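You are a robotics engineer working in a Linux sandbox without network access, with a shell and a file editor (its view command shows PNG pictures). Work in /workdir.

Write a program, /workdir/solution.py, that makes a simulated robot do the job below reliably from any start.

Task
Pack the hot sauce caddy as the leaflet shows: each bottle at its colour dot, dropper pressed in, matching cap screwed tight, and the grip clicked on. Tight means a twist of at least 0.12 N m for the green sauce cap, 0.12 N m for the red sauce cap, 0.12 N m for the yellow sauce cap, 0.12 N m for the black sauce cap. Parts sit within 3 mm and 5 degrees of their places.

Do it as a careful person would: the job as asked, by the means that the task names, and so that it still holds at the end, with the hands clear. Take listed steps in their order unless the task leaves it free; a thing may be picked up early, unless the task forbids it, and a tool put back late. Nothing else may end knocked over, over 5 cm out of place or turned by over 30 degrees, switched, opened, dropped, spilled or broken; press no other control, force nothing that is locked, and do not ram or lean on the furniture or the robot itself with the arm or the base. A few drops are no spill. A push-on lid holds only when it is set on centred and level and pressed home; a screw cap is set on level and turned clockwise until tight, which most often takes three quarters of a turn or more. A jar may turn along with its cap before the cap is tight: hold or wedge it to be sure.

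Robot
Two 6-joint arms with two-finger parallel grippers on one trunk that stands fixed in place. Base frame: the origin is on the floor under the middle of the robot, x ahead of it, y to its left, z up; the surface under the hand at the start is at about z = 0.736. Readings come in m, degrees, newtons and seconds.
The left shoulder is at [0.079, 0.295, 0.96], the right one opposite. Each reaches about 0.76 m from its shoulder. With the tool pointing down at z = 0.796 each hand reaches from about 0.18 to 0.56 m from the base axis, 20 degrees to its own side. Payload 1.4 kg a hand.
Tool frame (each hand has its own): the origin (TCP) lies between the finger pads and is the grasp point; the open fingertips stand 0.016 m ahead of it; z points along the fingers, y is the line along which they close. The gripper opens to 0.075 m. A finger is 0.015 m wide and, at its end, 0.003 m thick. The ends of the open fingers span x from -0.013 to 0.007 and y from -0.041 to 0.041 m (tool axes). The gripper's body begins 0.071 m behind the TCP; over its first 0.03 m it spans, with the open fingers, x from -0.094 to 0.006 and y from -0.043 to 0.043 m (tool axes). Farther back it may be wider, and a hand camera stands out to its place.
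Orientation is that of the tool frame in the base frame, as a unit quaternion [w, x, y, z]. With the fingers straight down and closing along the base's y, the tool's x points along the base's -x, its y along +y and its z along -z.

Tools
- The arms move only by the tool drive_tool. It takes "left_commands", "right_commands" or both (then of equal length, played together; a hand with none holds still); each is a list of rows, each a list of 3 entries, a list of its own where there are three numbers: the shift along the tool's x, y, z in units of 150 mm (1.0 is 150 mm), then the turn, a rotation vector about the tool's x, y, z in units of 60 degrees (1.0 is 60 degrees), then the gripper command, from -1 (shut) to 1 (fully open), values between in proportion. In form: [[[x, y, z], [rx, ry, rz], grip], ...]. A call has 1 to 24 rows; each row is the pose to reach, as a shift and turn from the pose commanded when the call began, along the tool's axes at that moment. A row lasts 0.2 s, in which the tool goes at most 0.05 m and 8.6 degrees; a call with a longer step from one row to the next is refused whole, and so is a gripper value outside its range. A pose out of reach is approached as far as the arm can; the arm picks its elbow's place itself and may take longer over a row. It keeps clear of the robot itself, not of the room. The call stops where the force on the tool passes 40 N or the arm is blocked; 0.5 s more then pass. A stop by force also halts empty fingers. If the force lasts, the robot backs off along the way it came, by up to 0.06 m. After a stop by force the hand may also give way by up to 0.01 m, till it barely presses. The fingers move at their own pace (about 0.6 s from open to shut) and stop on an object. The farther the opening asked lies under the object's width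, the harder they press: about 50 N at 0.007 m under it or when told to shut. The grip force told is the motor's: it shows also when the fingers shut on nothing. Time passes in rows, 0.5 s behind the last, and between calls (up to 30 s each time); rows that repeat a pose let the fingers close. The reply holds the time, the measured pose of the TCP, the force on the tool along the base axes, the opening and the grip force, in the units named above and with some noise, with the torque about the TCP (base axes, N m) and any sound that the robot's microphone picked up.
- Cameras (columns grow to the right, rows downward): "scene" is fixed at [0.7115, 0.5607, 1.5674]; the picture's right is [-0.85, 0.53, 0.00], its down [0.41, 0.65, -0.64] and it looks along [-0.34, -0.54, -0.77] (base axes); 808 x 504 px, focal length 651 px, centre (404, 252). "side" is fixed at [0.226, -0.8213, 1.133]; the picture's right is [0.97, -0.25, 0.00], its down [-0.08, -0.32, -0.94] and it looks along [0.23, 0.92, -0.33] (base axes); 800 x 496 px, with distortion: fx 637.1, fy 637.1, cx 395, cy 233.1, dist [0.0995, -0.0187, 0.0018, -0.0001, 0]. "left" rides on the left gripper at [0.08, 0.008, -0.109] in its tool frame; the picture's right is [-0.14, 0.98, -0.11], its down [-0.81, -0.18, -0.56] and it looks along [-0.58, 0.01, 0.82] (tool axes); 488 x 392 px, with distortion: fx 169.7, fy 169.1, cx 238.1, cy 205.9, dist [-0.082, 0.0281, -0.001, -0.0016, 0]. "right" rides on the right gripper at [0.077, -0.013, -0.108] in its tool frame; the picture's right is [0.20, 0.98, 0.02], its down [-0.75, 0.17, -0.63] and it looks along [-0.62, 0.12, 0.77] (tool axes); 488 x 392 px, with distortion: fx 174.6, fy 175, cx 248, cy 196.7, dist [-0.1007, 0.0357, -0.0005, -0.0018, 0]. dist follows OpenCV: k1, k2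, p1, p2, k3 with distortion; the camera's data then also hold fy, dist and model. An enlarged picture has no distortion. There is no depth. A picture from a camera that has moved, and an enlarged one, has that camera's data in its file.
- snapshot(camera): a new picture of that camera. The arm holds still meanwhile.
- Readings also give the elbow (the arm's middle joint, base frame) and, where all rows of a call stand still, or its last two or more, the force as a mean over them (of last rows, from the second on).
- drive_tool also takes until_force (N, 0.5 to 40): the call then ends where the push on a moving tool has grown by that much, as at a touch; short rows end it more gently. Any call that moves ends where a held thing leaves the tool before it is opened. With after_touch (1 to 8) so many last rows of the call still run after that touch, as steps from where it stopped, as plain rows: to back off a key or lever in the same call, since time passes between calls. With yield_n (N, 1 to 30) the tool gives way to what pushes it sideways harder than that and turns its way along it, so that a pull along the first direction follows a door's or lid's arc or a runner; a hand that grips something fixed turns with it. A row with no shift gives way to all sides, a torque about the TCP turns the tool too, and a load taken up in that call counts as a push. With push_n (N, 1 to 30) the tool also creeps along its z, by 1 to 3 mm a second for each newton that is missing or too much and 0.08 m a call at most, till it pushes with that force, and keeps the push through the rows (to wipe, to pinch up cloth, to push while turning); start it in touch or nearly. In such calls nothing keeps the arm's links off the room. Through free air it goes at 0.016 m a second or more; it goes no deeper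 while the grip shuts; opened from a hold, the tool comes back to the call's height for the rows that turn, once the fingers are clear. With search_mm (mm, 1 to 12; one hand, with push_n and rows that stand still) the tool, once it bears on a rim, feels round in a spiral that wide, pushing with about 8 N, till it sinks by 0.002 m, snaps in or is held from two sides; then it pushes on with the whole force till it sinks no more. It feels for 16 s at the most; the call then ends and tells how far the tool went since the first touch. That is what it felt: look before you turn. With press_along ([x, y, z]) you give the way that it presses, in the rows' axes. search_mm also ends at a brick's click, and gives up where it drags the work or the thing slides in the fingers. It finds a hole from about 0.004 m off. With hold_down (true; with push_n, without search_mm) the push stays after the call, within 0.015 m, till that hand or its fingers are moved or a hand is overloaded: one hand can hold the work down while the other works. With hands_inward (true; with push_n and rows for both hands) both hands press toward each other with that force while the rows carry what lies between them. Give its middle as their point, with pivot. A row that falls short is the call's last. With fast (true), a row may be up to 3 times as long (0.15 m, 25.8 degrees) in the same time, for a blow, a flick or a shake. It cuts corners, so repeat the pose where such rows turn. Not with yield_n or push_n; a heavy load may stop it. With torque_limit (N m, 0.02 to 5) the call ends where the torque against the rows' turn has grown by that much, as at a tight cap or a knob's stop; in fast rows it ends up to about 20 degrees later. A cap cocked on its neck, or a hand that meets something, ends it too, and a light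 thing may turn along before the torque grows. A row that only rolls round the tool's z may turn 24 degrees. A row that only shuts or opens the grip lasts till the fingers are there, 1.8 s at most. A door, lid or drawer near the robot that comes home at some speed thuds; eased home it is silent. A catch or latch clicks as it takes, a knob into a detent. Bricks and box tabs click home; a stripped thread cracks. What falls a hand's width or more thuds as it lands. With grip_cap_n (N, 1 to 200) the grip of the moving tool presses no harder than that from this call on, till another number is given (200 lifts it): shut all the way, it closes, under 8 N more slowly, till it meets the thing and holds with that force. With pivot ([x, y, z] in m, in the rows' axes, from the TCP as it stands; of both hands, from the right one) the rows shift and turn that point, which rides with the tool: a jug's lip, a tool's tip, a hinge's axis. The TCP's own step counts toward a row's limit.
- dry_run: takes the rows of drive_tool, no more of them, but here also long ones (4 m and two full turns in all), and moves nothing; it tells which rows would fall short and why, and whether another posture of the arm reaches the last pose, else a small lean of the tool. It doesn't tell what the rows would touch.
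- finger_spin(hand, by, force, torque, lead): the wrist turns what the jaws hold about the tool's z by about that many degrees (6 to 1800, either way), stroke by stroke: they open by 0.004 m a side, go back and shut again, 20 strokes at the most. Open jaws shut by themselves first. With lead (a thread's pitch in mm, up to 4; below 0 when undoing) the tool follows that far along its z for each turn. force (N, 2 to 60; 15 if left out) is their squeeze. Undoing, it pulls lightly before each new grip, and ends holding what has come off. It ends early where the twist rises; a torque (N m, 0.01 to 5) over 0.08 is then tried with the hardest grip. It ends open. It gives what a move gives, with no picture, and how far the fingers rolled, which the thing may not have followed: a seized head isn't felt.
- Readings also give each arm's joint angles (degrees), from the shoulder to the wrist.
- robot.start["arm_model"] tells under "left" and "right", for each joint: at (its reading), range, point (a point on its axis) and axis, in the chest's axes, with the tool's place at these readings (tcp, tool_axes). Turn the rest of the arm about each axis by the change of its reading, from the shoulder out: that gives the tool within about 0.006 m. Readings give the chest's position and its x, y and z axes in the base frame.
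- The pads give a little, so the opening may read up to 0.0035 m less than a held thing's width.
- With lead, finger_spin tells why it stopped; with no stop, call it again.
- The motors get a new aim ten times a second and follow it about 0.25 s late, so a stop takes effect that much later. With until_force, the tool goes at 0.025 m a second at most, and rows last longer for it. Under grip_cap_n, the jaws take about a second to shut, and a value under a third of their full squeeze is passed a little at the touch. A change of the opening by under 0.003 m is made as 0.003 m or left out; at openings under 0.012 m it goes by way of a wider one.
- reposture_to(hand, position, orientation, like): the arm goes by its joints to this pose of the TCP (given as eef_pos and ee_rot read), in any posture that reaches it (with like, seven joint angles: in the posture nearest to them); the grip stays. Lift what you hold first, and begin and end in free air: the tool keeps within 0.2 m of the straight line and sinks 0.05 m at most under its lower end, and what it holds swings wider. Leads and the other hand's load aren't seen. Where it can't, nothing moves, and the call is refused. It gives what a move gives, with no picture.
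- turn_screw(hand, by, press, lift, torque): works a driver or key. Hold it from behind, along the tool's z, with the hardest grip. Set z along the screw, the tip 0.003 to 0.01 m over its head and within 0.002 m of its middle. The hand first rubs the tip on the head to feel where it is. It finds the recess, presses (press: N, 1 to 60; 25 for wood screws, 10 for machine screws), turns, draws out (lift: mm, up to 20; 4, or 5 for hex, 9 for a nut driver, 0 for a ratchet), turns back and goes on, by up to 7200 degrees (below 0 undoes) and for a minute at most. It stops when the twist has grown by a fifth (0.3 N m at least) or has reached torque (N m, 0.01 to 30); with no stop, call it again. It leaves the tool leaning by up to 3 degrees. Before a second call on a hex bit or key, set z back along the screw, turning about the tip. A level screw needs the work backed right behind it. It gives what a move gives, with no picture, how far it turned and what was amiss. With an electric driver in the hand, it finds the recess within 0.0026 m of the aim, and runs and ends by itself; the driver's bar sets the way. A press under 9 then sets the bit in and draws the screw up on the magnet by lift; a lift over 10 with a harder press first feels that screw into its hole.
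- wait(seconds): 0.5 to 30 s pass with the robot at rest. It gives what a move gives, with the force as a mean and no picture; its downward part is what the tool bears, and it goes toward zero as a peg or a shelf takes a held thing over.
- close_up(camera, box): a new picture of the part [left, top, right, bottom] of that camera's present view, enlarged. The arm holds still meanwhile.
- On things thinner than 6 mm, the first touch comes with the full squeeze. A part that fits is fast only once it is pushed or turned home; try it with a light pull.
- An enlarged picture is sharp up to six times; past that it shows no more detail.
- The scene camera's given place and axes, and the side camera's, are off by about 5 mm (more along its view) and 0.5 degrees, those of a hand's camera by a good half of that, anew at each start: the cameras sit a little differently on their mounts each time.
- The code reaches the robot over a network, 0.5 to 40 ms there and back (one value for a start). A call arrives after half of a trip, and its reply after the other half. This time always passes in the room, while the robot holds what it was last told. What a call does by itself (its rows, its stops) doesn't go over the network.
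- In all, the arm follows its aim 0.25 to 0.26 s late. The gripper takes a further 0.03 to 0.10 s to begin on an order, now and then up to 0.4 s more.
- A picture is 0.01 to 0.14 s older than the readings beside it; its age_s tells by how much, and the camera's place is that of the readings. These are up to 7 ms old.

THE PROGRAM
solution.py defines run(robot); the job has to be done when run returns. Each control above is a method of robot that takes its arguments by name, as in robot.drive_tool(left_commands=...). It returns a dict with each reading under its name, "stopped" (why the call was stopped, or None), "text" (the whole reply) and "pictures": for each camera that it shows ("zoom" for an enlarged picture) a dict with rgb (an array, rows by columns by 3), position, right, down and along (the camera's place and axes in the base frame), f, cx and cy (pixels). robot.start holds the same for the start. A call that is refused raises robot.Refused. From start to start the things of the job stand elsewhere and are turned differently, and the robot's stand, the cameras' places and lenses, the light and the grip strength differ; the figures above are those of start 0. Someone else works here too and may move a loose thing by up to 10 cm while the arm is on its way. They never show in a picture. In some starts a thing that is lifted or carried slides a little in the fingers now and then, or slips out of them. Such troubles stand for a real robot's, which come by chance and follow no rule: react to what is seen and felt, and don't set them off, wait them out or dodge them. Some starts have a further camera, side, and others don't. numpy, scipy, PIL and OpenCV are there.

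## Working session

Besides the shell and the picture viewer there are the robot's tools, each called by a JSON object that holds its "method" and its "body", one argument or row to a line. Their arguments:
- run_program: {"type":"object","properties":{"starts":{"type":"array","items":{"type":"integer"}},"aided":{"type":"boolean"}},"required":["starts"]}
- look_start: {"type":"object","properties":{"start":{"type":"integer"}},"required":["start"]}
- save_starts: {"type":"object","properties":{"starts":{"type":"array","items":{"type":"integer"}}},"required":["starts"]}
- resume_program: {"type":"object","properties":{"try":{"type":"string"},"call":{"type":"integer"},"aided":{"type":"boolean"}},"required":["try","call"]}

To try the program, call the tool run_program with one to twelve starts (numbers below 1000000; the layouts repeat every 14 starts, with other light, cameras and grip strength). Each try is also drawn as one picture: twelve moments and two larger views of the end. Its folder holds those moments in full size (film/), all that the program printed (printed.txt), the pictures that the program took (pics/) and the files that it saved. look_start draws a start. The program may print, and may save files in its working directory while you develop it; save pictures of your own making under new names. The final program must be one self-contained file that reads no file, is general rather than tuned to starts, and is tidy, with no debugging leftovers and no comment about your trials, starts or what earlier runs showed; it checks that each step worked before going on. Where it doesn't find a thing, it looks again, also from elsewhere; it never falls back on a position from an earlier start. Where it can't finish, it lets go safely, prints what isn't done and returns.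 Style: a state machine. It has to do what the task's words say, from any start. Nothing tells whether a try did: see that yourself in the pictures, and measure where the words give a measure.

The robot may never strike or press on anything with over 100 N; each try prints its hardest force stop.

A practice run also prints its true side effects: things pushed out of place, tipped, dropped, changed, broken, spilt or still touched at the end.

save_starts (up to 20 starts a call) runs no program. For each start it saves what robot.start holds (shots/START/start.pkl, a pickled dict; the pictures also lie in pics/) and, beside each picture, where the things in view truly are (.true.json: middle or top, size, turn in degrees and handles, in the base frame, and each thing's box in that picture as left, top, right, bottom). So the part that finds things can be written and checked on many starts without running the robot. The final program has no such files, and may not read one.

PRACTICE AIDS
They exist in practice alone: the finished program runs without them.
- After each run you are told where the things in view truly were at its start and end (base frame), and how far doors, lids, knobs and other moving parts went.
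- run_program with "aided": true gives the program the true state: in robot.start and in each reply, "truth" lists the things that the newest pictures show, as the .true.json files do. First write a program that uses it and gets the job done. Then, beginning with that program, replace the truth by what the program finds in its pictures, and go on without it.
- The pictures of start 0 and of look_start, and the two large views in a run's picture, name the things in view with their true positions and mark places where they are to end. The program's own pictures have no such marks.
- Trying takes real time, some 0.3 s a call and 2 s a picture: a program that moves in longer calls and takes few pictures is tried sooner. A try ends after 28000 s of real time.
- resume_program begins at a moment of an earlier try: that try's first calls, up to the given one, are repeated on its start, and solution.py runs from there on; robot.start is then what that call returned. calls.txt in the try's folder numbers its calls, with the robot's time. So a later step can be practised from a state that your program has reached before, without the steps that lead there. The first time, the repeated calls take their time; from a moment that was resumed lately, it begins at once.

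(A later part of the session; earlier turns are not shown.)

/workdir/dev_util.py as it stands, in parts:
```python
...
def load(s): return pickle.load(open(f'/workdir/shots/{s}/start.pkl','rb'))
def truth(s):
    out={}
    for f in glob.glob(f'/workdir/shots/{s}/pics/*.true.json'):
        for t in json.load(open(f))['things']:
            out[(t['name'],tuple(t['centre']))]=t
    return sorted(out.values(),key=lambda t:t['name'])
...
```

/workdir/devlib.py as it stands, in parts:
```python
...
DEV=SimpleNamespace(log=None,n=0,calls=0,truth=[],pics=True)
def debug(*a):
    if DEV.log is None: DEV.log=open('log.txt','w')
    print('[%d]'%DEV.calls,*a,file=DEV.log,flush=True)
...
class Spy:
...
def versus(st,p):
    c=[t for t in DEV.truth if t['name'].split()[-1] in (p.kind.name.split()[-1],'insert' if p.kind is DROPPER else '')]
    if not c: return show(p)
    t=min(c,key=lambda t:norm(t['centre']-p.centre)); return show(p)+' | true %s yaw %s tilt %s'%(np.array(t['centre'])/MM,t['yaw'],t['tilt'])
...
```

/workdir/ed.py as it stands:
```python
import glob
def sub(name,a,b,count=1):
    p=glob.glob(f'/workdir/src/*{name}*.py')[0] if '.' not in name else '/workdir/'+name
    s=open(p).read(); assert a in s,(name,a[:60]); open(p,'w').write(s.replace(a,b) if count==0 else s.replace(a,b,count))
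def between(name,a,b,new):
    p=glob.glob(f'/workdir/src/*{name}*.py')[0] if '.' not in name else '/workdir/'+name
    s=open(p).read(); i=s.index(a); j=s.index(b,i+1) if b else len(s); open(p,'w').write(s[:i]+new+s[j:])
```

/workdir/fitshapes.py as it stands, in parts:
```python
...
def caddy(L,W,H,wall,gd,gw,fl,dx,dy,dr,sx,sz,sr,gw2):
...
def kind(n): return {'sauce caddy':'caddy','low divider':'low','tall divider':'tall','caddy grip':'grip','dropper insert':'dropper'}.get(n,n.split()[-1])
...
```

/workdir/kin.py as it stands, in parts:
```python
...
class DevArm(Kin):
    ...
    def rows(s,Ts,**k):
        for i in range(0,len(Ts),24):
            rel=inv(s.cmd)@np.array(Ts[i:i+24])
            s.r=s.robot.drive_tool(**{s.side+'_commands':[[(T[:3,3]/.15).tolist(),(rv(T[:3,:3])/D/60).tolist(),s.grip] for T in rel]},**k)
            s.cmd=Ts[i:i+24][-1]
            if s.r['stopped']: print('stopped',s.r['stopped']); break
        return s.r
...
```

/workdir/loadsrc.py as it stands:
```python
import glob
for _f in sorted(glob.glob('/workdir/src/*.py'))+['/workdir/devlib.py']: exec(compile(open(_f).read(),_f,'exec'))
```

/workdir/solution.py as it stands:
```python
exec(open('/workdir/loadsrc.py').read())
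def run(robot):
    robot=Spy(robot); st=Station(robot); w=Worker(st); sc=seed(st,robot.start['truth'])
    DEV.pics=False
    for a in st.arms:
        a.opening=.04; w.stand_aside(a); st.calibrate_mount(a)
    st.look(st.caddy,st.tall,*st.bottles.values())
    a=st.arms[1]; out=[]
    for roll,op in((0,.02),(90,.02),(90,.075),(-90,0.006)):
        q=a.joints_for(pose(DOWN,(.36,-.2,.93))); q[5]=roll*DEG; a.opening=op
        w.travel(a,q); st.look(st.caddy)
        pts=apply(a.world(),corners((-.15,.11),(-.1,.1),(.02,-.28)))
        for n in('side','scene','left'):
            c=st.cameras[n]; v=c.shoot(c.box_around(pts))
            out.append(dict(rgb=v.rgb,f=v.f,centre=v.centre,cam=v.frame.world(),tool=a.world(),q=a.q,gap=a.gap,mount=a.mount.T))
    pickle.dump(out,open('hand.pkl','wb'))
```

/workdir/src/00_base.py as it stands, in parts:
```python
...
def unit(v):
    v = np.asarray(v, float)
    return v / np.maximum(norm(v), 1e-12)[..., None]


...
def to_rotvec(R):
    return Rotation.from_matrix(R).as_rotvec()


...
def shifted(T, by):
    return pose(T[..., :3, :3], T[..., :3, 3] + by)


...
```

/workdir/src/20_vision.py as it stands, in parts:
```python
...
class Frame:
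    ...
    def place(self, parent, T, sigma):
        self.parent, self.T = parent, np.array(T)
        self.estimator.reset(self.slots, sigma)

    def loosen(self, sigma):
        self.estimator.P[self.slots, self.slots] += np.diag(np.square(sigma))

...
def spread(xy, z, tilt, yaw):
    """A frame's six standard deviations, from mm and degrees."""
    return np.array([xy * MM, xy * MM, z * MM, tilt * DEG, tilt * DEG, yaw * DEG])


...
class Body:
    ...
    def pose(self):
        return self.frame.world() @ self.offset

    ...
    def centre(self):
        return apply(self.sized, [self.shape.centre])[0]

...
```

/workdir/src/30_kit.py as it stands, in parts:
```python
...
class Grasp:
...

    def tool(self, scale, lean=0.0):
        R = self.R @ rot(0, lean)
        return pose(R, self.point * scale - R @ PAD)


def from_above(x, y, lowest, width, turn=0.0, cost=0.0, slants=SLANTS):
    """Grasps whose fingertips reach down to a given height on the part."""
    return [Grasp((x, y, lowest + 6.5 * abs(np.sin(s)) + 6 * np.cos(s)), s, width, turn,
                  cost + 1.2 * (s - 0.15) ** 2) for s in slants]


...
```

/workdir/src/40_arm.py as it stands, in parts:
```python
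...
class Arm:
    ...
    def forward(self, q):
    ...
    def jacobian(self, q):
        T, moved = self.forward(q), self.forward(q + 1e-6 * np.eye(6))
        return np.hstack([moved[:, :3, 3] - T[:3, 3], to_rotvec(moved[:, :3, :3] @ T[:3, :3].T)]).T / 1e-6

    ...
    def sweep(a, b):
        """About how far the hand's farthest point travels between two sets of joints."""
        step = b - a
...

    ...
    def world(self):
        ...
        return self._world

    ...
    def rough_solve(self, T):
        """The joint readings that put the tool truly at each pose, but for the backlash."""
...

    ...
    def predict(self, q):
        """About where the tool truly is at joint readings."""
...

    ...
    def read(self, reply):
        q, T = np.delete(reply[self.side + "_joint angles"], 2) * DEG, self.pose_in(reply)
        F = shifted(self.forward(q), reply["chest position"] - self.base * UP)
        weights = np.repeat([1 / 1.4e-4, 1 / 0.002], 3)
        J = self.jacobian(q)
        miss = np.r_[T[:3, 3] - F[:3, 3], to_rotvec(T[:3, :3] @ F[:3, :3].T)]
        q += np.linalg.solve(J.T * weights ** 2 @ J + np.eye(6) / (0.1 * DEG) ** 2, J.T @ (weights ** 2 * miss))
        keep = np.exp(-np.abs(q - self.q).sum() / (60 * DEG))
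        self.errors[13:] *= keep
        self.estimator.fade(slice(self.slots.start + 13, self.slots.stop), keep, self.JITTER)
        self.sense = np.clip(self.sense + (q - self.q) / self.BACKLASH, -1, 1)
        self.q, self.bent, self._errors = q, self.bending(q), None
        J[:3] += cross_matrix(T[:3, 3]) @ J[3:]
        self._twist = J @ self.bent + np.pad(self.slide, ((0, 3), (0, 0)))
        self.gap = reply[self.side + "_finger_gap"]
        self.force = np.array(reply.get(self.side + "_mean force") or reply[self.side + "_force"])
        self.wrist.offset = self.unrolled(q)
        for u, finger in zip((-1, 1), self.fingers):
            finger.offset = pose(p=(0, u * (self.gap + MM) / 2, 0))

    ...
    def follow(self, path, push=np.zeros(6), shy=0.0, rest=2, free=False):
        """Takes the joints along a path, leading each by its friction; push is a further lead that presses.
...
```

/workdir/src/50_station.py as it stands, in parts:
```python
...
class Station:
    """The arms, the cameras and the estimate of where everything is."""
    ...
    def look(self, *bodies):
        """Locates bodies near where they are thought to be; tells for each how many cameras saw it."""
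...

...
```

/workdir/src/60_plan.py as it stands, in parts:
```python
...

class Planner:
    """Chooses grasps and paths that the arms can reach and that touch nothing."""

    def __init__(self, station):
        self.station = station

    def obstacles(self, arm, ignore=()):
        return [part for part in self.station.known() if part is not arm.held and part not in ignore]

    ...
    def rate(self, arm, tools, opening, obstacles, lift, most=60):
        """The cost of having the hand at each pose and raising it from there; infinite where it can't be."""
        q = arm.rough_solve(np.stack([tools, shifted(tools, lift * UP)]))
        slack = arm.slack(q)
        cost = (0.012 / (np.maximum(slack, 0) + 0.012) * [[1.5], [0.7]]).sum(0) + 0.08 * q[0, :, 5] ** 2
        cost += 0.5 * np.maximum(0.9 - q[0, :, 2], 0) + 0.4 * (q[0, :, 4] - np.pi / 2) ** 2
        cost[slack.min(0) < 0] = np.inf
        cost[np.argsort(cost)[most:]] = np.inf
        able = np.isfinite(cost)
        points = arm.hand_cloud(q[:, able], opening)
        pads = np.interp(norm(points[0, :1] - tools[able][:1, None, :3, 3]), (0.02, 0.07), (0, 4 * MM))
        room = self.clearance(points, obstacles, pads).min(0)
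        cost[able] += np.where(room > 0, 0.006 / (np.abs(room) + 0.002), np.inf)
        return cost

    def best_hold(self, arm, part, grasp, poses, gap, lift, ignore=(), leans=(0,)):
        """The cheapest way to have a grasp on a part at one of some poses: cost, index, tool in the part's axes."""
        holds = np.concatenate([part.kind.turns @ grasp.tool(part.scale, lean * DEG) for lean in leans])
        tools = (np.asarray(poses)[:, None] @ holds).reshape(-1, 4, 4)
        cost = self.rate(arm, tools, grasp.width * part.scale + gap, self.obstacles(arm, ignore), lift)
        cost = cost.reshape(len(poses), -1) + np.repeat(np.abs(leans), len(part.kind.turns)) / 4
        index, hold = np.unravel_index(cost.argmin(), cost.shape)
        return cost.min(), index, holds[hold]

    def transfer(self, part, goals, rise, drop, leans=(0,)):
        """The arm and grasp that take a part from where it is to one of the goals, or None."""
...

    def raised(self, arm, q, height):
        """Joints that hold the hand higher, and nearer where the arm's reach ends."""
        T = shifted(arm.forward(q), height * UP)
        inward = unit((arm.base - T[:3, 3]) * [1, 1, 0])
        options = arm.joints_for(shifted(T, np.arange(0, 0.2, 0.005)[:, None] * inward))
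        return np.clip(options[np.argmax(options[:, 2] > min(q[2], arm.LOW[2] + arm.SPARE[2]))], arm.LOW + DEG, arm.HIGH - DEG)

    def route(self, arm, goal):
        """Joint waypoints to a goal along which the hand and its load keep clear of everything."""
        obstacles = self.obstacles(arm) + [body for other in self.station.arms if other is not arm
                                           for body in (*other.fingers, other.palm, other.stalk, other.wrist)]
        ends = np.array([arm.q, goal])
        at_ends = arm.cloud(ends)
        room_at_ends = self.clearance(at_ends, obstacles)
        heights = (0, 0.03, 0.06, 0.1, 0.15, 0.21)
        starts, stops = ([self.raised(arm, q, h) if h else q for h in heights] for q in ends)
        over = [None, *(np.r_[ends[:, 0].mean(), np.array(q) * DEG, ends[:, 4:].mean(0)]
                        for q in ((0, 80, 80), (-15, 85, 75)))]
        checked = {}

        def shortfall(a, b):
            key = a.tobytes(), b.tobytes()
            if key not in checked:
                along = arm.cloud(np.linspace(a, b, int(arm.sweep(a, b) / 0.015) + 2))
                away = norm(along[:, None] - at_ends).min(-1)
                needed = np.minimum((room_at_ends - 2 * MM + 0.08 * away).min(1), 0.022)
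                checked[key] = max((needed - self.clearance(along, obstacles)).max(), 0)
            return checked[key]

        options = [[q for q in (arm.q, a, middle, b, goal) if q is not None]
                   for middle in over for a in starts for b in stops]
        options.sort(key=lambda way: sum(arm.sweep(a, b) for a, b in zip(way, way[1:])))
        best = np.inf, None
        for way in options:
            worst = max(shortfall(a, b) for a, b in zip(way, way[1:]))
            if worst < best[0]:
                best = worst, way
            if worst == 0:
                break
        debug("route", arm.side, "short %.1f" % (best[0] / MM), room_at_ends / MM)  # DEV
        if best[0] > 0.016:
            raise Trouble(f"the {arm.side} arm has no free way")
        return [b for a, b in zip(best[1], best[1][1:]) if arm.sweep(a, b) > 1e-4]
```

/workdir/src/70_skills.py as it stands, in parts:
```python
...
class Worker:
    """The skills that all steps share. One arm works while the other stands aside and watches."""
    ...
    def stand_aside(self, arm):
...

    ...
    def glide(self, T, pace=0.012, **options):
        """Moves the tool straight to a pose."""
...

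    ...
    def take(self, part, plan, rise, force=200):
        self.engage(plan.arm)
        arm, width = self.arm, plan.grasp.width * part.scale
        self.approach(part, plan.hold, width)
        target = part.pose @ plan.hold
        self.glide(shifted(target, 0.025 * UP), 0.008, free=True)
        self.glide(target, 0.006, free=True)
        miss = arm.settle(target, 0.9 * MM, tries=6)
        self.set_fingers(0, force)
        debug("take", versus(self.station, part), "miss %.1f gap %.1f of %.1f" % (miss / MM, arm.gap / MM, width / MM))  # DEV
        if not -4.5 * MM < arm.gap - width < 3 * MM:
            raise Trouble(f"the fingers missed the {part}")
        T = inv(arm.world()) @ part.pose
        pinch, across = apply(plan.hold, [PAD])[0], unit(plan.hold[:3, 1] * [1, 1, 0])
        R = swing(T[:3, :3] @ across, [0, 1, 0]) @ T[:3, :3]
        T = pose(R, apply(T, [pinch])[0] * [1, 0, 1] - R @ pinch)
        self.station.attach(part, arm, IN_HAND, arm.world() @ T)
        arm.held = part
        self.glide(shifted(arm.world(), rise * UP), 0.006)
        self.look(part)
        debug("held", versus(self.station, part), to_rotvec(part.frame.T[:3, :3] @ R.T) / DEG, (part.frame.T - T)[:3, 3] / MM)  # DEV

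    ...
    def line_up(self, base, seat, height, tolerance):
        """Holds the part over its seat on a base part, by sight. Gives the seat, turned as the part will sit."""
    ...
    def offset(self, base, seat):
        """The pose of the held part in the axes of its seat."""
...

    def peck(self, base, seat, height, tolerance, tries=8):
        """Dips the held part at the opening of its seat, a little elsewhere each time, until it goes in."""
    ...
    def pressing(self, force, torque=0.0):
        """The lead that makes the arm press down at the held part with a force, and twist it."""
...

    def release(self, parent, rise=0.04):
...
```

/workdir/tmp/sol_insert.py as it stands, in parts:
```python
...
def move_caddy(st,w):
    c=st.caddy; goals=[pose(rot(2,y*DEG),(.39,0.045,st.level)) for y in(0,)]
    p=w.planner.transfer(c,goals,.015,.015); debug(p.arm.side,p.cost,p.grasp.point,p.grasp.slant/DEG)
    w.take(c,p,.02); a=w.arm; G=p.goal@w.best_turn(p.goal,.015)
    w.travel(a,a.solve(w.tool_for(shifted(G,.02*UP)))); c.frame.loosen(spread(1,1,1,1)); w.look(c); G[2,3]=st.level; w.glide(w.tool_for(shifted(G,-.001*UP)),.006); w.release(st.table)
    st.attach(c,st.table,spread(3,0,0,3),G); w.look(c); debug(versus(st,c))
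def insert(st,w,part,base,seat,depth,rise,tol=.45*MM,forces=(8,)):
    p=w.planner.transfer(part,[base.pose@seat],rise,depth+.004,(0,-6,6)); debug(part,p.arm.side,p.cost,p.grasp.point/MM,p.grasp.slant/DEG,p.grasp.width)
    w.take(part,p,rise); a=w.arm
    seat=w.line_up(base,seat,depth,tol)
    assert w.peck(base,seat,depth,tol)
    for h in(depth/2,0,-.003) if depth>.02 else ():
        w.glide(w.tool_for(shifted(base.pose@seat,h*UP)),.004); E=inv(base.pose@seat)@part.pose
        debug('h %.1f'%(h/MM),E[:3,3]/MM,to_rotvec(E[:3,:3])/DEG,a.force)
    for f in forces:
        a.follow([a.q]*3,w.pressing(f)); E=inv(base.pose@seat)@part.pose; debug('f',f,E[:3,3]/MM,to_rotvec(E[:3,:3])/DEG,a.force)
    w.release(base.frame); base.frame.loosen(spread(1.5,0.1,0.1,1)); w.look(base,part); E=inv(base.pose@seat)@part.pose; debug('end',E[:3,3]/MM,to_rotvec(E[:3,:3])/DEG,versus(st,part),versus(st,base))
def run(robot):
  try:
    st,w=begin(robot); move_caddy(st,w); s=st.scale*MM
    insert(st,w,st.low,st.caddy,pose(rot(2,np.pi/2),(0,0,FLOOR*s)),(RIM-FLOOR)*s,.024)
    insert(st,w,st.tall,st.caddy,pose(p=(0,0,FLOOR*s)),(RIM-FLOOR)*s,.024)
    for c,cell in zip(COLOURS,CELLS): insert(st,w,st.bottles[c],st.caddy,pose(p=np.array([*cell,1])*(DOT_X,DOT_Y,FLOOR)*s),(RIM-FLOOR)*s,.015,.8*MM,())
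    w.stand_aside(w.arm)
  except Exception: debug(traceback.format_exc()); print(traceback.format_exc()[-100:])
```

```bash
cd /workdir && python3 - <<'E'
from ed import *
between('kit','    def tool(self, scale, lean','def from_above','''    def tool(self, scale):
        return pose(self.R, self.point * scale - self.R @ PAD)


''')
sub('plan','''class Planner:''','''def lifted(tools, height):
    """Tool poses moved as nearly upward as goes without moving along the line of closing."""
    closing = tools[..., :3, 1]
    return shifted(tools, height * unit(UP - closing * closing[..., 2:]))


class Planner:''')
sub('plan','shifted(tools, lift * UP)]','lifted(tools, lift)]')
sub('plan','T = shifted(arm.forward(q), height * UP)','T = lifted(arm.predict(q), height)')
between('plan','    def raised(self','    def route','''    def raised(self, arm, q, height, nearer=0.0):
        """Joints that hold the hand higher, and nearer if asked or where the arm's reach ends."""
        T = lifted(arm.predict(q), height)
        inward = unit((arm.base - T[:3, 3]) * [1, 1, 0])
        options = arm.rough_solve(shifted(T, np.arange(nearer, 0.25, 0.005)[:, None] * inward))
        within_reach = options[:, 2] > min(q[2], arm.LOW[2] + arm.SPARE[2])
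        return np.clip(options[np.argmax(within_reach)], arm.LOW + DEG, arm.HIGH - DEG)

''')
sub('plan','''        holds = np.concatenate([part.kind.turns @ grasp.tool(part.scale, lean * DEG) for lean in leans])
''','''        tips = [pose(rot(0, lean * DEG), (0, 8 * MM * lean * DEG, 0)) for lean in leans]
        holds = np.concatenate([tip @ part.kind.turns @ grasp.tool(part.scale) for tip in tips])
''')
between('plan','        heights = (0, 0.03','        over = ','''        detours = list(itertools.product((0.03, 0.06, 0.1, 0.15, 0.21), (0, 0.035)))
        starts, stops = ([q] + [self.raised(arm, q, *detour) for detour in detours] for q in ends)
''')
sub('plan','+ 0.08 * away','+ 0.15 * away')
between('plan','        for way in options:','        debug("route"','''        for way in options:
            legs = sorted(zip(way, way[1:]), key=lambda leg: arm.sweep(*leg))
            if all(shortfall(*leg) < best[0] - MM for leg in legs):
                best = max(shortfall(*leg) for leg in legs), way
''')
sub('plan','''"short %.1f" % (best[0] / MM), room_at_ends / MM)''','''"short %.1f" % (best[0] / MM), room_at_ends / MM, len(checked))''')
sub('skills','self.glide(shifted(target, 0.025 * UP), 0.008, free=True)','self.glide(lifted(target, 0.025), 0.008, free=True)')
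sub('skills','self.glide(shifted(arm.world(), rise * UP), 0.006)','self.glide(lifted(arm.world(), rise), 0.006)')
sub('arm','''        self.force = np.array(''','''        self.torque = np.array(reply[self.side + "_ft_torque"])
        self.force = np.array(''')
E
cat >> devlib.py <<'E'
def checkpoint(st,name,**more):
    e=st.estimator; m=e.members; ix=lambda o:None if o is None else m.index(o)
    d=dict(P=e.P,size=e.size,more=more,found=[p.found for p in st.parts],members=[
        dict(parent=ix(f.parent),T=f.T) if isinstance(f,Frame) else dict({k:getattr(f,k) for k in 'errors q aim extra sense opening push lost_aim'.split()},held=f.held and st.parts.index(f.held)) for f in m])
    pickle.dump(d,open(name+'.pkl','wb')); debug('CHECKPOINT',name)
def resume(st,file):
    d=pickle.load(open(glob.glob('/workdir/runs/'+file+'.pkl')[0],'rb')); e=st.estimator; m=e.members; e.P=d['P']; e.size=d['size']
    for p,f in zip(st.parts,d['found']): p.found=f
    for f,s in zip(m,d['members']):
        if isinstance(f,Frame): f.parent=None if s['parent'] is None else m[s['parent']]; f.T=s['T']
        else: f.__dict__.update(s); f.held=None if s['held'] is None else st.parts[s['held']]
    for a in st.arms: a.read(st.robot.start)
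    return d['more']
E
cp tmp/sol_insert.py solution.py && python3 - <<'E'
from ed import *
sub('solution.py',"(.39,0.045,st.level)","(.39,st.caddy.centre[1],st.level)")
sub('solution.py',"    w.stand_aside(w.arm)\n","    w.stand_aside(w.arm); checkpoint(st,'bottles')\n")
sub('solution.py',"(0,-6,6)","(0,-5,5,-9,9) if part is st.low else (0,)")
E
python3 - <<'E'
from dev_util import *
for s in range(14): print(s,[ (t['centre'],t['yaw']) for t in truth(s) if t['name']=='sauce caddy'])
E
```

```text
0 [([0.558, 0.03, 0.762], -17.0)]
1 [([0.594, -0.051, 0.766], -94.0)]
2 [([0.496, -0.066, 0.773], 147.0)]
3 [([0.524, 0.031, 0.76], -26.0)]
4 [([0.509, -0.038, 0.769], -178.0)]
5 [([0.528, 0.037, 0.775], -79.0)]
6 [([0.584, 0.091, 0.762], 101.0)]
7 [([0.487, -0.014, 0.777], 140.0)]
8 [([0.518, -0.097, 0.768], 137.0)]
9 [([0.535, 0.013, 0.768], -17.0)]
10 [([0.512, 0.14, 0.774], 168.0)]
11 [([0.452, 0.043, 0.771], -5.0)]
12 [([0.424, -0.056, 0.756], -91.0)]
13 [([0.535, 0.033, 0.769], 113.0)]
```

{"method": "run_program", "body": {
  "starts": [0,3,11],
  "aided": true
}}

```text
start 0: the program ran to its end; ended at 339 s after 447 calls; force stops 0; side effects: none; picture: runs/019_start0/film.png
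truly, at the start (base frame, m): sauce caddy middle [0.558, 0.03, 0.762], turned -17.0 degrees; low divider middle [0.569, -0.2, 0.767], turned 104.0 degrees; tall divider middle [0.617, -0.18, 0.829], turned 103.0 degrees; green sauce bottle middle [0.445, 0.283, 0.811], turned 23.0 degrees; red sauce bottle middle [0.43, 0.204, 0.811], turned 142.0 degrees; yellow sauce bottle middle [0.557, 0.163, 0.811], turned -61.0 degrees; black sauce bottle middle [0.575, 0.261, 0.811], turned 97.0 degrees; caddy grip middle [0.489, -0.159, 0.756], turned -138.0 degrees; dropper insert middle [0.422, -0.325, 0.744], turned -19.0 degrees; green sauce cap middle [0.352, 0.278, 0.76], turned -94.0 degrees; dropper insert middle [0.383, -0.286, 0.744], turned -66.0 degrees; red sauce cap middle [0.381, 0.375, 0.75], turned -63.0 degrees; dropper insert middle [0.552, -0.295, 0.753], turned -171.0 degrees; yellow sauce cap middle [0.368, 0.182, 0.76], turned -41.0 degrees; dropper insert middle [0.599, -0.323, 0.744], turned 120.0 degrees; black sauce cap middle [0.338, 0.138, 0.76], turned -128.0 degrees
truly, at the end (base frame, m): sauce caddy middle [0.389, 0.029, 0.762], turned 0.0 degrees; low divider middle [0.389, 0.028, 0.764], turned -90.0 degrees; tall divider middle [0.389, 0.027, 0.826], turned 180.0 degrees; green sauce bottle middle [0.361, 0.002, 0.808], turned -75.0 degrees; red sauce bottle middle [0.419, 0.002, 0.808], turned 74.0 degrees; yellow sauce bottle middle [0.361, 0.055, 0.808], turned -120.0 degrees; black sauce bottle middle [0.423, 0.051, 0.849], turned 1.0 degrees; caddy grip middle [0.485, -0.16, 0.756], turned -138.0 degrees; dropper insert middle [0.422, -0.325, 0.744], turned -19.0 degrees; green sauce cap middle [0.352, 0.278, 0.76], turned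 -94.0 degrees; dropper insert middle [0.383, -0.286, 0.744], turned -66.0 degrees; red sauce cap middle [0.381, 0.375, 0.75], turned -63.0 degrees; dropper insert middle [0.548, -0.296, 0.753], turned -171.0 degrees; yellow sauce cap middle [0.368, 0.182, 0.76], turned -41.0 degrees; dropper insert middle [0.599, -0.323, 0.744], turned 120.0 degrees; black sauce cap middle [0.338, 0.138, 0.76], turned -128.0 degrees

start 3: the program ran to its end; ended at 373 s after 474 calls; force stops 0; side effects: none; picture: runs/019_start3/film.png
truly, at the start (base frame, m): sauce caddy middle [0.524, 0.031, 0.76], turned -26.0 degrees; low divider middle [0.524, -0.172, 0.766], turned 81.0 degrees; tall divider middle [0.569, -0.164, 0.828], turned 83.0 degrees; green sauce bottle middle [0.513, 0.287, 0.81], turned 59.0 degrees; red sauce bottle middle [0.624, 0.279, 0.81], turned 135.0 degrees; yellow sauce bottle middle [0.584, 0.231, 0.81], turned 77.0 degrees; black sauce bottle middle [0.488, 0.204, 0.81], turned -177.0 degrees; caddy grip middle [0.452, -0.077, 0.755], turned 142.0 degrees; dropper insert middle [0.442, -0.253, 0.752], turned 44.0 degrees; green sauce cap middle [0.398, 0.306, 0.758], turned 20.0 degrees; dropper insert middle [0.364, -0.094, 0.742], turned 77.0 degrees; red sauce cap middle [0.483, 0.474, 0.748], turned 124.0 degrees; dropper insert middle [0.535, -0.289, 0.742], turned -43.0 degrees; yellow sauce cap middle [0.42, 0.226, 0.758], turned 83.0 degrees; dropper insert middle [0.633, -0.229, 0.742], turned 44.0 degrees; black sauce cap middle [0.413, 0.268, 0.758], turned -89.0 degrees
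truly, at the end (base frame, m): sauce caddy middle [0.387, 0.033, 0.76], turned 0.0 degrees; low divider middle [0.387, 0.033, 0.763], turned 90.0 degrees; tall divider middle [0.387, 0.033, 0.825], turned 180.0 degrees; green sauce bottle middle [0.359, 0.008, 0.807], turned -59.0 degrees; red sauce bottle middle [0.416, 0.006, 0.807], turned -121.0 degrees; yellow sauce bottle middle [0.358, 0.06, 0.807], turned 0.0 degrees; black sauce bottle middle [0.417, 0.06, 0.807], turned -91.0 degrees; caddy grip middle [0.446, -0.077, 0.755], turned 141.0 degrees; dropper insert middle [0.432, -0.253, 0.752], turned 43.0 degrees; green sauce cap middle [0.398, 0.306, 0.758], turned 20.0 degrees; dropper insert middle [0.358, -0.092, 0.742], turned 75.0 degrees; red sauce cap middle [0.483, 0.474, 0.748], turned 124.0 degrees; dropper insert middle [0.535, -0.289, 0.742], turned -43.0 degrees; yellow sauce cap middle [0.42, 0.226, 0.758], turned 83.0 degrees; dropper insert middle [0.633, -0.229, 0.742], turned 44.0 degrees; black sauce cap middle [0.413, 0.268, 0.758], turned -89.0 degrees

start 11: the program ran to its end; ended at 335 s after 438 calls; force stops 0; side effects: none; picture: runs/019_start11/film.png
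truly, at the start (base frame, m): sauce caddy middle [0.452, 0.043, 0.771], turned -5.0 degrees; low divider middle [0.486, -0.156, 0.776], turned 101.0 degrees; tall divider middle [0.534, -0.161, 0.841], turned 109.0 degrees; green sauce bottle middle [0.497, 0.26, 0.822], turned -138.0 degrees; red sauce bottle middle [0.442, 0.228, 0.822], turned 7.0 degrees; yellow sauce bottle middle [0.509, 0.339, 0.822], turned -63.0 degrees; black sauce bottle middle [0.434, 0.295, 0.822], turned -7.0 degrees; caddy grip middle [0.413, -0.134, 0.766], turned -19.0 degrees; dropper insert middle [0.45, -0.249, 0.762], turned 20.0 degrees; green sauce cap middle [0.39, 0.243, 0.769], turned -74.0 degrees; dropper insert middle [0.597, -0.189, 0.762], turned -102.0 degrees; red sauce cap middle [0.391, 0.4, 0.759], turned 129.0 degrees; dropper insert middle [0.32, -0.209, 0.754], turned -29.0 degrees; yellow sauce cap middle [0.312, 0.3, 0.769], turned 114.0 degrees; dropper insert middle [0.513, -0.313, 0.752], turned 151.0 degrees; black sauce cap middle [0.306, 0.201, 0.769], turned -81.0 degrees
truly, at the end (base frame, m): sauce caddy middle [0.389, 0.043, 0.771], turned 0.0 degrees; low divider middle [0.389, 0.043, 0.773], turned 90.0 degrees; tall divider middle [0.389, 0.043, 0.838], turned -180.0 degrees; green sauce bottle middle [0.36, 0.017, 0.819], turned 106.0 degrees; red sauce bottle middle [0.422, 0.014, 0.819], turned -47.0 degrees; yellow sauce bottle middle [0.359, 0.07, 0.819], turned -151.0 degrees; black sauce bottle middle [0.42, 0.072, 0.819], turned 75.0 degrees; caddy grip middle [0.403, -0.137, 0.766], turned -19.0 degrees; dropper insert middle [0.44, -0.252, 0.762], turned 20.0 degrees; green sauce cap middle [0.39, 0.243, 0.769], turned -74.0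 degrees; dropper insert middle [0.587, -0.192, 0.762], turned -102.0 degrees; red sauce cap middle [0.391, 0.4, 0.759], turned 129.0 degrees; dropper insert middle [0.311, -0.211, 0.754], turned -37.0 degrees; yellow sauce cap middle [0.312, 0.3, 0.769], turned 114.0 degrees; dropper insert middle [0.513, -0.313, 0.752], turned 151.0 degrees; black sauce cap middle [0.306, 0.201, 0.769], turned -81.0 degrees
```

```bash
cd /workdir && grep -v "fit " runs/019_start0/log.txt | cut -c1-200 | sed -n '10,200p' | grep -v "route\|line_up" | sed -n '1,22p;44,80p'; grep -h CHECK runs/019*/log.txt
```

```text
[83] caddy [389.5  29.6 763.0] yaw 0.1 tilt 0.0 | true [389.0  30.0 762.0] yaw 0.0 tilt 0
[83] low divider right 2.3703737682526906 [-17.0   0.0  30.0] 10.0 0.005900000000000001
[95]   settle [4.5 5.2 0.6]
[96] take low divider [ 569.1 -200.3  768.5] yaw 104.5 tilt 0.2 | true [ 567.0 -201.0  767.0] yaw 104.0 tilt 3 miss 0.6 gap 5.0 of 5.6
[101] held low divider [ 564.8 -201.5  792.0] yaw 104.4 tilt 4.4 | true [ 564.0 -202.0  790.0] yaw 104.0 tilt 4 [ 0.8 -0.0  0.2] [-0.3 -1.7 -0.2]
[115]   settle [3.8 1.2 0.5 0.4]
[124] peck 0 [ 0.9 -0.8 41.7] of 45.2 [-0.1 -0.4  0.0] [-1.1 -1.0  0.7]
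[125] h 22.6 [-0.0 -0.3 22.5] [-0.1 -0.3  0.1] [-0.4  0.1  1.0]
[126] h 0.0 [ 0.3 -0.9  0.1] [-0.4 -0.1  0.0] [0.2 0.2 2.8]
[127] h -3.0 [-0.2 -1.3 -0.1] [-0.3 -0.1  0.1] [ 0.3 -0.1  4.8]
[128] f 8 [ 0.0 -1.5 -0.4] [-0.4 -0.2  0.1] [ 0.5 -0.7  5.4]
[137] end [ 0.2 -0.4 -0.2] [ 0.0 -0.1  0.0] low divider [388.9  29.2 765.8] yaw -89.9 tilt 0.1 | true [389.0  29.0 764.0] yaw -90.0 tilt 0 caddy [389.3  29.3 763.7] yaw 0.0 tilt 0.0 | true [389.0  29.
[137] tall divider right 1.5136653451378104 [  0.0   0.0 160.4] 29.999999999999996 0.049600000000000005
[145]   settle [2.3 0.3]
[146] take tall divider [ 612.6 -181.2  830.4] yaw 103.2 tilt 0.0 | true [ 612.0 -181.0  829.0] yaw 103.0 tilt 0 miss 0.3 gap 46.5 of 47.0
[151] held tall divider [ 612.5 -181.6  855.7] yaw 103.1 tilt 0.3 | true [ 612.0 -182.0  854.0] yaw 103.0 tilt 0 [0.1 0.0 0.1] [-0.4 -0.2 -0.5]
[164]   settle [3.9 1.0 0.7 0.4]
[174]   settle [1.3 0.7 0.3]
[183] peck 0 [ 0.1  0.6 44.0] of 45.2 [ 0.1 -0.2 -0.0] [-1.1 -0.7  0.1]
[184] peck 0 [ 1.0  1.2 41.2] of 45.2 [ 0.4 -0.5 -0.0] [-1.8 -1.0 -0.6]
[185] h 22.6 [ 0.0 -0.6 25.8] [ 0.0  0.1 -0.0] [ 3.4  2.3 -0.0]
[186] h 0.0 [-0.2 -0.7  1.7] [-0.2  0.0  0.0] [-0.1  0.4  0.7]
[307] h 22.6 [-0.5 -1.0 23.5] [-0.1  0.1  0.1] [ 3.6 -3.2 -1.6]
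[308] h 0.0 [-0.6 -0.1 -0.3] [-0.1  0.1 -0.0] [-0.6  0.5 -0.8]
[309] h -3.0 [-0.1 -1.1 -1.4] [-0.2  0.1  0.0] [-0.6  0.1  3.4]
[321] end [-2.4 -0.5 -1.6] [ 0.2  1.1 -0.1] red bottle [418.4   1.8 808.3] yaw 75.1 tilt 1.2 | true [419.0   3.0 808.0] yaw 75.0 tilt 0 caddy [389.0  29.1 763.7] yaw 0.1 tilt 0.1 | true [389.0  29.0 7
[321] yellow bottle left 1.1209211967763997 [  0.0   0.0 125.7] 38.0 0.021
[330]   settle [1.2 1.3 0.9]
[331] take yellow bottle [557.1 163.4 812.4] yaw -61.4 tilt 0.3 | true [557.0 164.0 811.0] yaw -61.0 tilt 1 miss 0.9 gap 20.5 of 19.9
[336] held yellow bottle [553.3 164.7 825.3] yaw -61.1 tilt 0.1 | true [554.0 165.0 824.0] yaw -61.0 tilt 1 [ 0.2 -0.3 -0.1] [ 0.3 -0.8  0.3]
[349]   settle [6.8 2.8 1.4 0.6]
[358] peck 0 [-0.3 -2.1 42.3] of 45.2 [-0.6  0.3  0.0] [-0.9  0.5 -1.4]
[359] h 22.6 [ 0.1 -0.2 24.3] [-0.1  0.0 -0.1] [-0.5 -0.4 -0.4]
[360] h 0.0 [-0.4  0.4  0.9] [ 0.1 -0.0  0.1] [-0.1 -0.2 -0.3]
[361] h -3.0 [ 0.4 -0.3 -0.4] [ 0.1 -0.0 -0.0] [0.1 0.7 0.5]
[373] end [-2.1  0.0 -0.9] [-0.3  0.5 -0.0] yellow bottle [361.1  56.3 809.1] yaw -119.9 tilt 0.5 | true [361.0  56.0 808.0] yaw -120.0 tilt 0 caddy [389.0  29.0 763.8] yaw 0.1 tilt 0.2 | true [389.0 
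[373] black bottle left 1.3532422450252186 [  0.0   0.0 125.7] 38.0 0.021
[382]   settle [1.6 1.8 0.4]
[383] take black bottle [574.9 261.8 811.6] yaw 97.2 tilt 0.1 | true [575.0 262.0 811.0] yaw 97.0 tilt 1 miss 0.4 gap 20.5 of 19.9
[388] held black bottle [570.7 262.5 823.1] yaw 97.4 tilt 0.8 | true [571.0 262.0 822.0] yaw 97.0 tilt 1 [ 0.2  0.1 -0.2] [ 0.9 -0.6  0.5]
[401]   settle [3.7 0.9 1.0 0.8]
[412]   settle [1.7 1.3 0.8 0.3]
[421] peck 0 [-0.8 -0.2 43.3] of 45.2 [-0.2  0.4 -0.0] [-1.2  0.8 -1.2]
[422] peck 0 [-0.8 -0.3 43.3] of 45.2 [-0.2  0.4 -0.0] [-0.6  0.3 -1.1]
[426]   settle [0.9 1.0 0.9 0.5]
[427] peck 1 [-0.8  0.1 43.2] of 45.2 [-0.1  0.4  0.0] [-1.4  0.7 -1.3]
[428] peck 1 [-0.8  0.1 43.2] of 45.2 [-0.1  0.4  0.0] [-1.0  0.4 -0.9]
[430]   settle [1.4 0.6]
[431] peck 2 [-1.0  0.2 42.0] of 45.2 [-0.1  0.5 -0.0] [-2.5  1.1 -1.3]
[432] h 22.6 [-1.9 -7.8 38.8] [-1.3  0.5  0.9] [ 1.6  1.3 10.1]
[433] h 0.0 [ -2.8 -15.3  36.9] [-4.3  0.6  1.2] [-1.1  2.7 16.1]
[434] h -3.0 [ -1.8 -16.4  36.7] [-4.5  0.4  1.2] [-0.0  4.2 17.4]
[446] end [ -2.9 -18.3  40.2] [-5.0  0.5  1.3] black bottle [415.9  42.0 849.7] yaw 1.1 tilt 5.2 | true [423.0  51.0 849.0] yaw 1.0 tilt 13 caddy [389.1  28.3 763.8] yaw -0.2 tilt 0.2 | true [389.0  2
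[447] CHECKPOINT bottles
[447] CHECKPOINT bottles
[438] CHECKPOINT bottles
[474] CHECKPOINT bottles
```

```bash
cd /workdir && awk -F'[][]' '$2>=383 && $2<=421' runs/019_start0/log.txt | cut -c1-260; grep -h "line_up" runs/019*/log.txt | grep bottle | awk '$3<1.6' | sed 's/yaw [-0-9.]* //g; s/sauce//' | cut -c1-200
```

```text
[383] take black bottle [574.9 261.8 811.6] yaw 97.2 tilt 0.1 | true [575.0 262.0 811.0] yaw 97.0 tilt 1 miss 0.4 gap 20.5 of 19.9
[388]   fit black bottle x2 7 #250 le 0.89/1.0 d1.0 #251 ri 0.89/0.9 d1.2 #252 sc 0.78/0.9 d1.2 #253 si 0.85/1.0 d1.2
[388] held black bottle [570.7 262.5 823.1] yaw 97.4 tilt 0.8 | true [571.0 262.0 822.0] yaw 97.0 tilt 1 [ 0.2  0.1 -0.2] [ 0.9 -0.6  0.5]
[388] route left short 0.0 [20.0  1.6] 22
[393]   fit caddy x2 15 #254 le 0.85/0.5 d3.2 #255 ri 0.92/0.6 d0.2 #256 sc 0.83/0.5 d0.4 #257 si 0.93/0.7 d0.2
[397]   fit black bottle x2 4 #258 le 0.68/1.0 d5.2 #259 sc 0.67/1.0 d5.2
[397] line_up 11.64 black bottle [416.0  64.4 862.4] yaw 0.1 tilt 2.6 | true [417.0  64.0 861.0] yaw 0.0 tilt 9 || caddy [388.9  28.7 763.8] yaw 0.1 tilt 0.2 | true [389.0  29.0 762.0] yaw 0.0 tilt 0
[401]   settle [3.7 0.9 1.0 0.8]
[405]   fit caddy x2 6 #260 le 0.87/0.5 d1.0 #261 ri 0.93/0.6 d0.0 #262 sc 0.83/0.5 d0.0 #263 si 0.93/0.7 d0.0
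[409]   fit black bottle x2 1 #264 le 0.70/1.0 d0.1 #265 sc 0.66/1.0 d0.1
[409] line_up 1.70 black bottle [419.3  56.1 856.7] yaw 0.2 tilt 0.3 | true [420.0  56.0 855.0] yaw 0.0 tilt 10 || caddy [388.9  28.7 763.8] yaw 0.1 tilt 0.2 | true [389.0  29.0 762.0] yaw 0.0 tilt 0
[412]   settle [1.7 1.3 0.8 0.3]
[416]   fit caddy x2 3 #266 le 0.88/0.5 d0.3 #267 ri 0.93/0.6 d0.1 #268 sc 0.83/0.5 d0.1 #269 si 0.93/0.7 d0.1
[420]   fit black bottle x2 0 #270 le 0.68/1.0 d0.0 #271 sc !0.60/1.0 d0.0
[420] line_up 0.40 black bottle [418.5  55.0 857.2] yaw 0.0 tilt 0.6 | true [419.0  55.0 856.0] yaw 0.0 tilt 10 || caddy [388.9  28.8 763.8] yaw 0.1 tilt 0.2 | true [389.0  29.0 762.0] yaw 0.0 tilt 0
[421] peck 0 [-0.8 -0.2 43.3] of 45.2 [-0.2  0.4 -0.0] [-1.2  0.8 -1.2]
[246] line_up 0.95 green bottle [361.3   2.9 857.9] tilt 0.2 | true [361.0   2.0 857.0] tilt 1 || caddy [388.9  29.1 763.6] tilt 0.1 | true [389.0  29.0 762.0] tilt 0
[302] line_up 1.44 red bottle [418.7   4.0 856.3] tilt 0.1 | true [419.0   4.0 855.0] tilt 1 || caddy [389.0  29.1 763.7] tilt 0.1 | true [389.0  29.0 762.0] tilt 0
[357] line_up 0.54 yellow bottle [360.4  55.0 857.8] tilt 0.3 | true [360.0  55.0 856.0] tilt 1 || caddy [389.0  29.1 763.8] tilt 0.2 | true [389.0  29.0 762.0] tilt 0
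[420] line_up 0.40 black bottle [418.5  55.0 857.2] tilt 0.6 | true [419.0  55.0 856.0] tilt 10 || caddy [388.9  28.8 763.8] tilt 0.2 | true [389.0  29.0 762.0] tilt 0
[243] line_up 0.99 green bottle [361.3  16.6 870.7] tilt 0.6 | true [360.0  17.0 869.0] tilt 1 || caddy [389.6  43.1 773.7] tilt 0.2 | true [389.0  43.0 771.0] tilt 0
[294] line_up 1.33 red bottle [420.8  15.0 869.6] tilt 0.4 | true [420.0  15.0 868.0] tilt 0 || caddy [389.6  43.3 773.4] tilt 0.2 | true [389.0  43.0 771.0] tilt 0
[362] line_up 0.67 yellow bottle [360.0  69.6 871.0] tilt 0.1 | true [359.0  70.0 870.0] tilt 1 || caddy [389.5  43.3 773.2] tilt 0.2 | true [389.0  43.0 771.0] tilt 0
[417] line_up 0.95 black bottle [421.6  70.1 871.7] tilt 0.1 | true [420.0  71.0 871.0] tilt 1 || caddy [389.6  43.3 773.1] tilt 0.3 | true [389.0  43.0 771.0] tilt 0
[278] line_up 1.19 green bottle [360.0   5.2 857.9] tilt 0.1 | true [359.0   5.0 856.0] tilt 1 || caddy [387.5  32.3 762.9] tilt 0.0 | true [387.0  33.0 760.0] tilt 0
[335] line_up 0.99 red bottle [417.4   5.0 858.1] tilt 0.4 | true [417.0   5.0 857.0] tilt 0 || caddy [387.4  32.2 762.8] tilt 0.0 | true [387.0  33.0 760.0] tilt 0
[401] line_up 0.93 yellow bottle [359.2  59.0 857.2] tilt 0.5 | true [359.0  59.0 855.0] tilt 1 || caddy [387.4  32.7 762.8] tilt 0.1 | true [387.0  33.0 760.0] tilt 0
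[452] line_up 0.78 black bottle [418.0  58.5 857.9] tilt 0.6 | true [417.0  60.0 856.0] tilt 1 || caddy [387.4  32.6 762.6] tilt 0.2 | true [387.0  33.0 760.0] tilt 0
```

```bash
cd /workdir && cp solution.py tmp/sol_insert.py
cat > solution.py <<'E'
exec(open('/workdir/loadsrc.py').read())
def state(w,base,seat,tag):
    a=w.arm; E=w.offset(base,seat); J=a.jacobian(a.q)
    debug(tag,E[:3,3]/MM,to_rotvec(E[:3,:3])/DEG,'F',a.force,'T',a.torque*100); DEV.rows.append((a.side,a.q,a.aim,a.force,a.torque)); pickle.dump(DEV.rows,open('rows.pkl','wb'))
def run(robot):
  try:
    robot=Spy(robot); st=Station(robot); w=Worker(st); DEV.rows=[]
    debug(list(robot.start),list(robot.start['pictures']))
    resume(st,'019_start11/bottles'); s=st.scale*MM
    for b in st.bottles.values():
        T=b.frame.T; b.frame.place(st.caddy.frame,pose(p=(*T[:2,3],FLOOR*s)),spread(2,.2,.1,0))
    st.look(st.caddy,*st.bottles.values())
    for d in st.droppers: d.frame.loosen(spread(8,0,0,0))
    st.look(*st.droppers)
    for c,part in zip(('green','black'),(st.droppers[0],st.droppers[3])):
        base=st.bottles[c]; seat=pose(p=(0,0,(MOUTH-5.8)*s)); depth=5.8*s; tol=.5*MM
        p=w.planner.transfer(part,[base.pose@seat],.02,depth+.01); debug(part,p.arm.side,p.cost,p.grasp.point/MM,p.grasp.slant/DEG,p.grasp.width)
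        w.take(part,p,.02); a=w.arm
        seat=w.line_up(base,seat,depth,tol)
        debug(w.peck(base,seat,depth,tol,1))
        for f in(4,8,12,16,20,25,30):
            a.follow([a.q]*3,w.pressing(f)); state(w,base,seat,'f%d'%f)
        w.release(base.frame); base.frame.loosen(spread(1.5,0.1,0.1,1)); w.look(base,part); E=inv(base.pose@seat)@part.pose; debug('end',E[:3,3]/MM,to_rotvec(E[:3,:3])/DEG,versus(st,part),versus(st,base))
    w.stand_aside(w.arm); checkpoint(st,'droppers')
  except Exception: debug(traceback.format_exc()); print(traceback.format_exc()[-100:])
E
```

```text
(no output)
```

{"method": "resume_program", "body": {
  "try": "019_start11",
  "call": 438,
  "aided": true
}}

```text
start 11: the program ran to its end; ended at 335 s after 0 calls; force stops 0; side effects: none; picture: runs/020_start11/film.png
truly, at the start (base frame, m): sauce caddy middle [0.452, 0.043, 0.771], turned -5.0 degrees; low divider middle [0.486, -0.156, 0.776], turned 101.0 degrees; tall divider middle [0.534, -0.161, 0.841], turned 109.0 degrees; green sauce bottle middle [0.497, 0.26, 0.822], turned -138.0 degrees; red sauce bottle middle [0.442, 0.228, 0.822], turned 7.0 degrees; yellow sauce bottle middle [0.509, 0.339, 0.822], turned -63.0 degrees; black sauce bottle middle [0.434, 0.295, 0.822], turned -7.0 degrees; caddy grip middle [0.413, -0.134, 0.766], turned -19.0 degrees; dropper insert middle [0.45, -0.249, 0.762], turned 20.0 degrees; green sauce cap middle [0.39, 0.243, 0.769], turned -74.0 degrees; dropper insert middle [0.597, -0.189, 0.762], turned -102.0 degrees; red sauce cap middle [0.391, 0.4, 0.759], turned 129.0 degrees; dropper insert middle [0.32, -0.209, 0.754], turned -29.0 degrees; yellow sauce cap middle [0.312, 0.3,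 0.769], turned 114.0 degrees; dropper insert middle [0.513, -0.313, 0.752], turned 151.0 degrees; black sauce cap middle [0.306, 0.201, 0.769], turned -81.0 degrees
truly, at the end (base frame, m): sauce caddy middle [0.389, 0.043, 0.771], turned 0.0 degrees; low divider middle [0.389, 0.043, 0.773], turned 90.0 degrees; tall divider middle [0.389, 0.043, 0.838], turned -180.0 degrees; green sauce bottle middle [0.36, 0.017, 0.819], turned 106.0 degrees; red sauce bottle middle [0.422, 0.014, 0.819], turned -47.0 degrees; yellow sauce bottle middle [0.359, 0.07, 0.819], turned -151.0 degrees; black sauce bottle middle [0.42, 0.072, 0.819], turned 75.0 degrees; caddy grip middle [0.403, -0.137, 0.766], turned -19.0 degrees; dropper insert middle [0.44, -0.252, 0.762], turned 20.0 degrees; green sauce cap middle [0.39, 0.243, 0.769], turned -74.0 degrees; dropper insert middle [0.587, -0.192, 0.762], turned -102.0 degrees; red sauce cap middle [0.391, 0.4, 0.759], turned 129.0 degrees; dropper insert middle [0.311, -0.211, 0.754], turned -37.0 degrees; yellow sauce cap middle [0.312, 0.3, 0.769], turned 114.0 degrees; dropper insert middle [0.513, -0.313, 0.752], turned 151.0 degrees; black sauce cap middle [0.306, 0.201, 0.769], turned -81.0 degrees
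[side])
                                                   ~~~~~~~~~~~~~~~~~^^^^^^
KeyError: 'left'
```

```bash
cd /workdir && python3 - <<'E'
from ed import *
sub('devlib.py',"d=dict(P=e.P,","d=dict(start=st.robot.start,P=e.P,")
between('devlib.py',"def resume(st,file):","    for p,f in zip(st.parts","""def resume(robot,file,make=lambda r:Station(r)):
    file=glob.glob('/workdir/runs/'+file+'.pkl')[0]; d=pickle.load(open(file,'rb')); now=robot.start
    robot.start=d.get('start') or pickle.load(open('/workdir/shots/%s/start.pkl'%file.split('start')[1].split('/')[0],'rb'))
    made=make(robot); st=getattr(made,'station',made); e=st.estimator; m=e.members; e.P=d['P']; e.size=d['size']
""")
sub('devlib.py',"a.read(st.robot.start)\n    return d['more']","a.read(now)\n    DEV.more=d['more']; return made")
sub('solution.py',"st=Station(robot); w","st=resume(robot,'019_start11/bottles'); w")
sub('solution.py',"resume(st,'019_start11/bottles'); ","")
E
```

```text
(no output)
```

{"method": "resume_program", "body": {
  "try": "019_start11",
  "call": 438,
  "aided": true
}}

```text
start 11: the program ran to its end; ended at 394 s after 91 calls; force stops 0; side effects: none; picture: runs/021_start11/film.png
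truly, at the start (base frame, m): sauce caddy middle [0.452, 0.043, 0.771], turned -5.0 degrees; low divider middle [0.486, -0.156, 0.776], turned 101.0 degrees; tall divider middle [0.534, -0.161, 0.841], turned 109.0 degrees; green sauce bottle middle [0.497, 0.26, 0.822], turned -138.0 degrees; red sauce bottle middle [0.442, 0.228, 0.822], turned 7.0 degrees; yellow sauce bottle middle [0.509, 0.339, 0.822], turned -63.0 degrees; black sauce bottle middle [0.434, 0.295, 0.822], turned -7.0 degrees; caddy grip middle [0.413, -0.134, 0.766], turned -19.0 degrees; dropper insert middle [0.45, -0.249, 0.762], turned 20.0 degrees; green sauce cap middle [0.39, 0.243, 0.769], turned -74.0 degrees; dropper insert middle [0.597, -0.189, 0.762], turned -102.0 degrees; red sauce cap middle [0.391, 0.4, 0.759], turned 129.0 degrees; dropper insert middle [0.32, -0.209, 0.754], turned -29.0 degrees; yellow sauce cap middle [0.312, 0.3, 0.769], turned 114.0 degrees; dropper insert middle [0.513, -0.313, 0.752], turned 151.0 degrees; black sauce cap middle [0.306, 0.201, 0.769], turned -81.0 degrees
truly, at the end (base frame, m): sauce caddy middle [0.389, 0.044, 0.771], turned 0.0 degrees; low divider middle [0.389, 0.044, 0.773], turned 90.0 degrees; tall divider middle [0.389, 0.044, 0.838], turned -180.0 degrees; green sauce bottle middle [0.36, 0.018, 0.819], turned 106.0 degrees; red sauce bottle middle [0.422, 0.014, 0.819], turned -47.0 degrees; yellow sauce bottle middle [0.359, 0.07, 0.819], turned -151.0 degrees; black sauce bottle middle [0.42, 0.072, 0.819], turned 75.0 degrees; caddy grip middle [0.403, -0.137, 0.766], turned -19.0 degrees; dropper insert middle [0.36, 0.018, 0.89], turned 90.0 degrees; green sauce cap middle [0.39, 0.243, 0.769], turned -74.0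 degrees; dropper insert middle [0.587, -0.192, 0.762], turned -102.0 degrees; red sauce cap middle [0.391, 0.4, 0.759], turned 129.0 degrees; dropper insert middle [0.311, -0.211, 0.754], turned -37.0 degrees; yellow sauce cap middle [0.312, 0.3, 0.769], turned 114.0 degrees; dropper insert middle [0.513, -0.316, 0.752], turned 149.0 degrees; black sauce cap middle [0.306, 0.201, 0.769], turned -81.0 degrees
 raise Trouble(f"the fingers missed the {part}")
<run_path>.Trouble: the fingers missed the dropper
```

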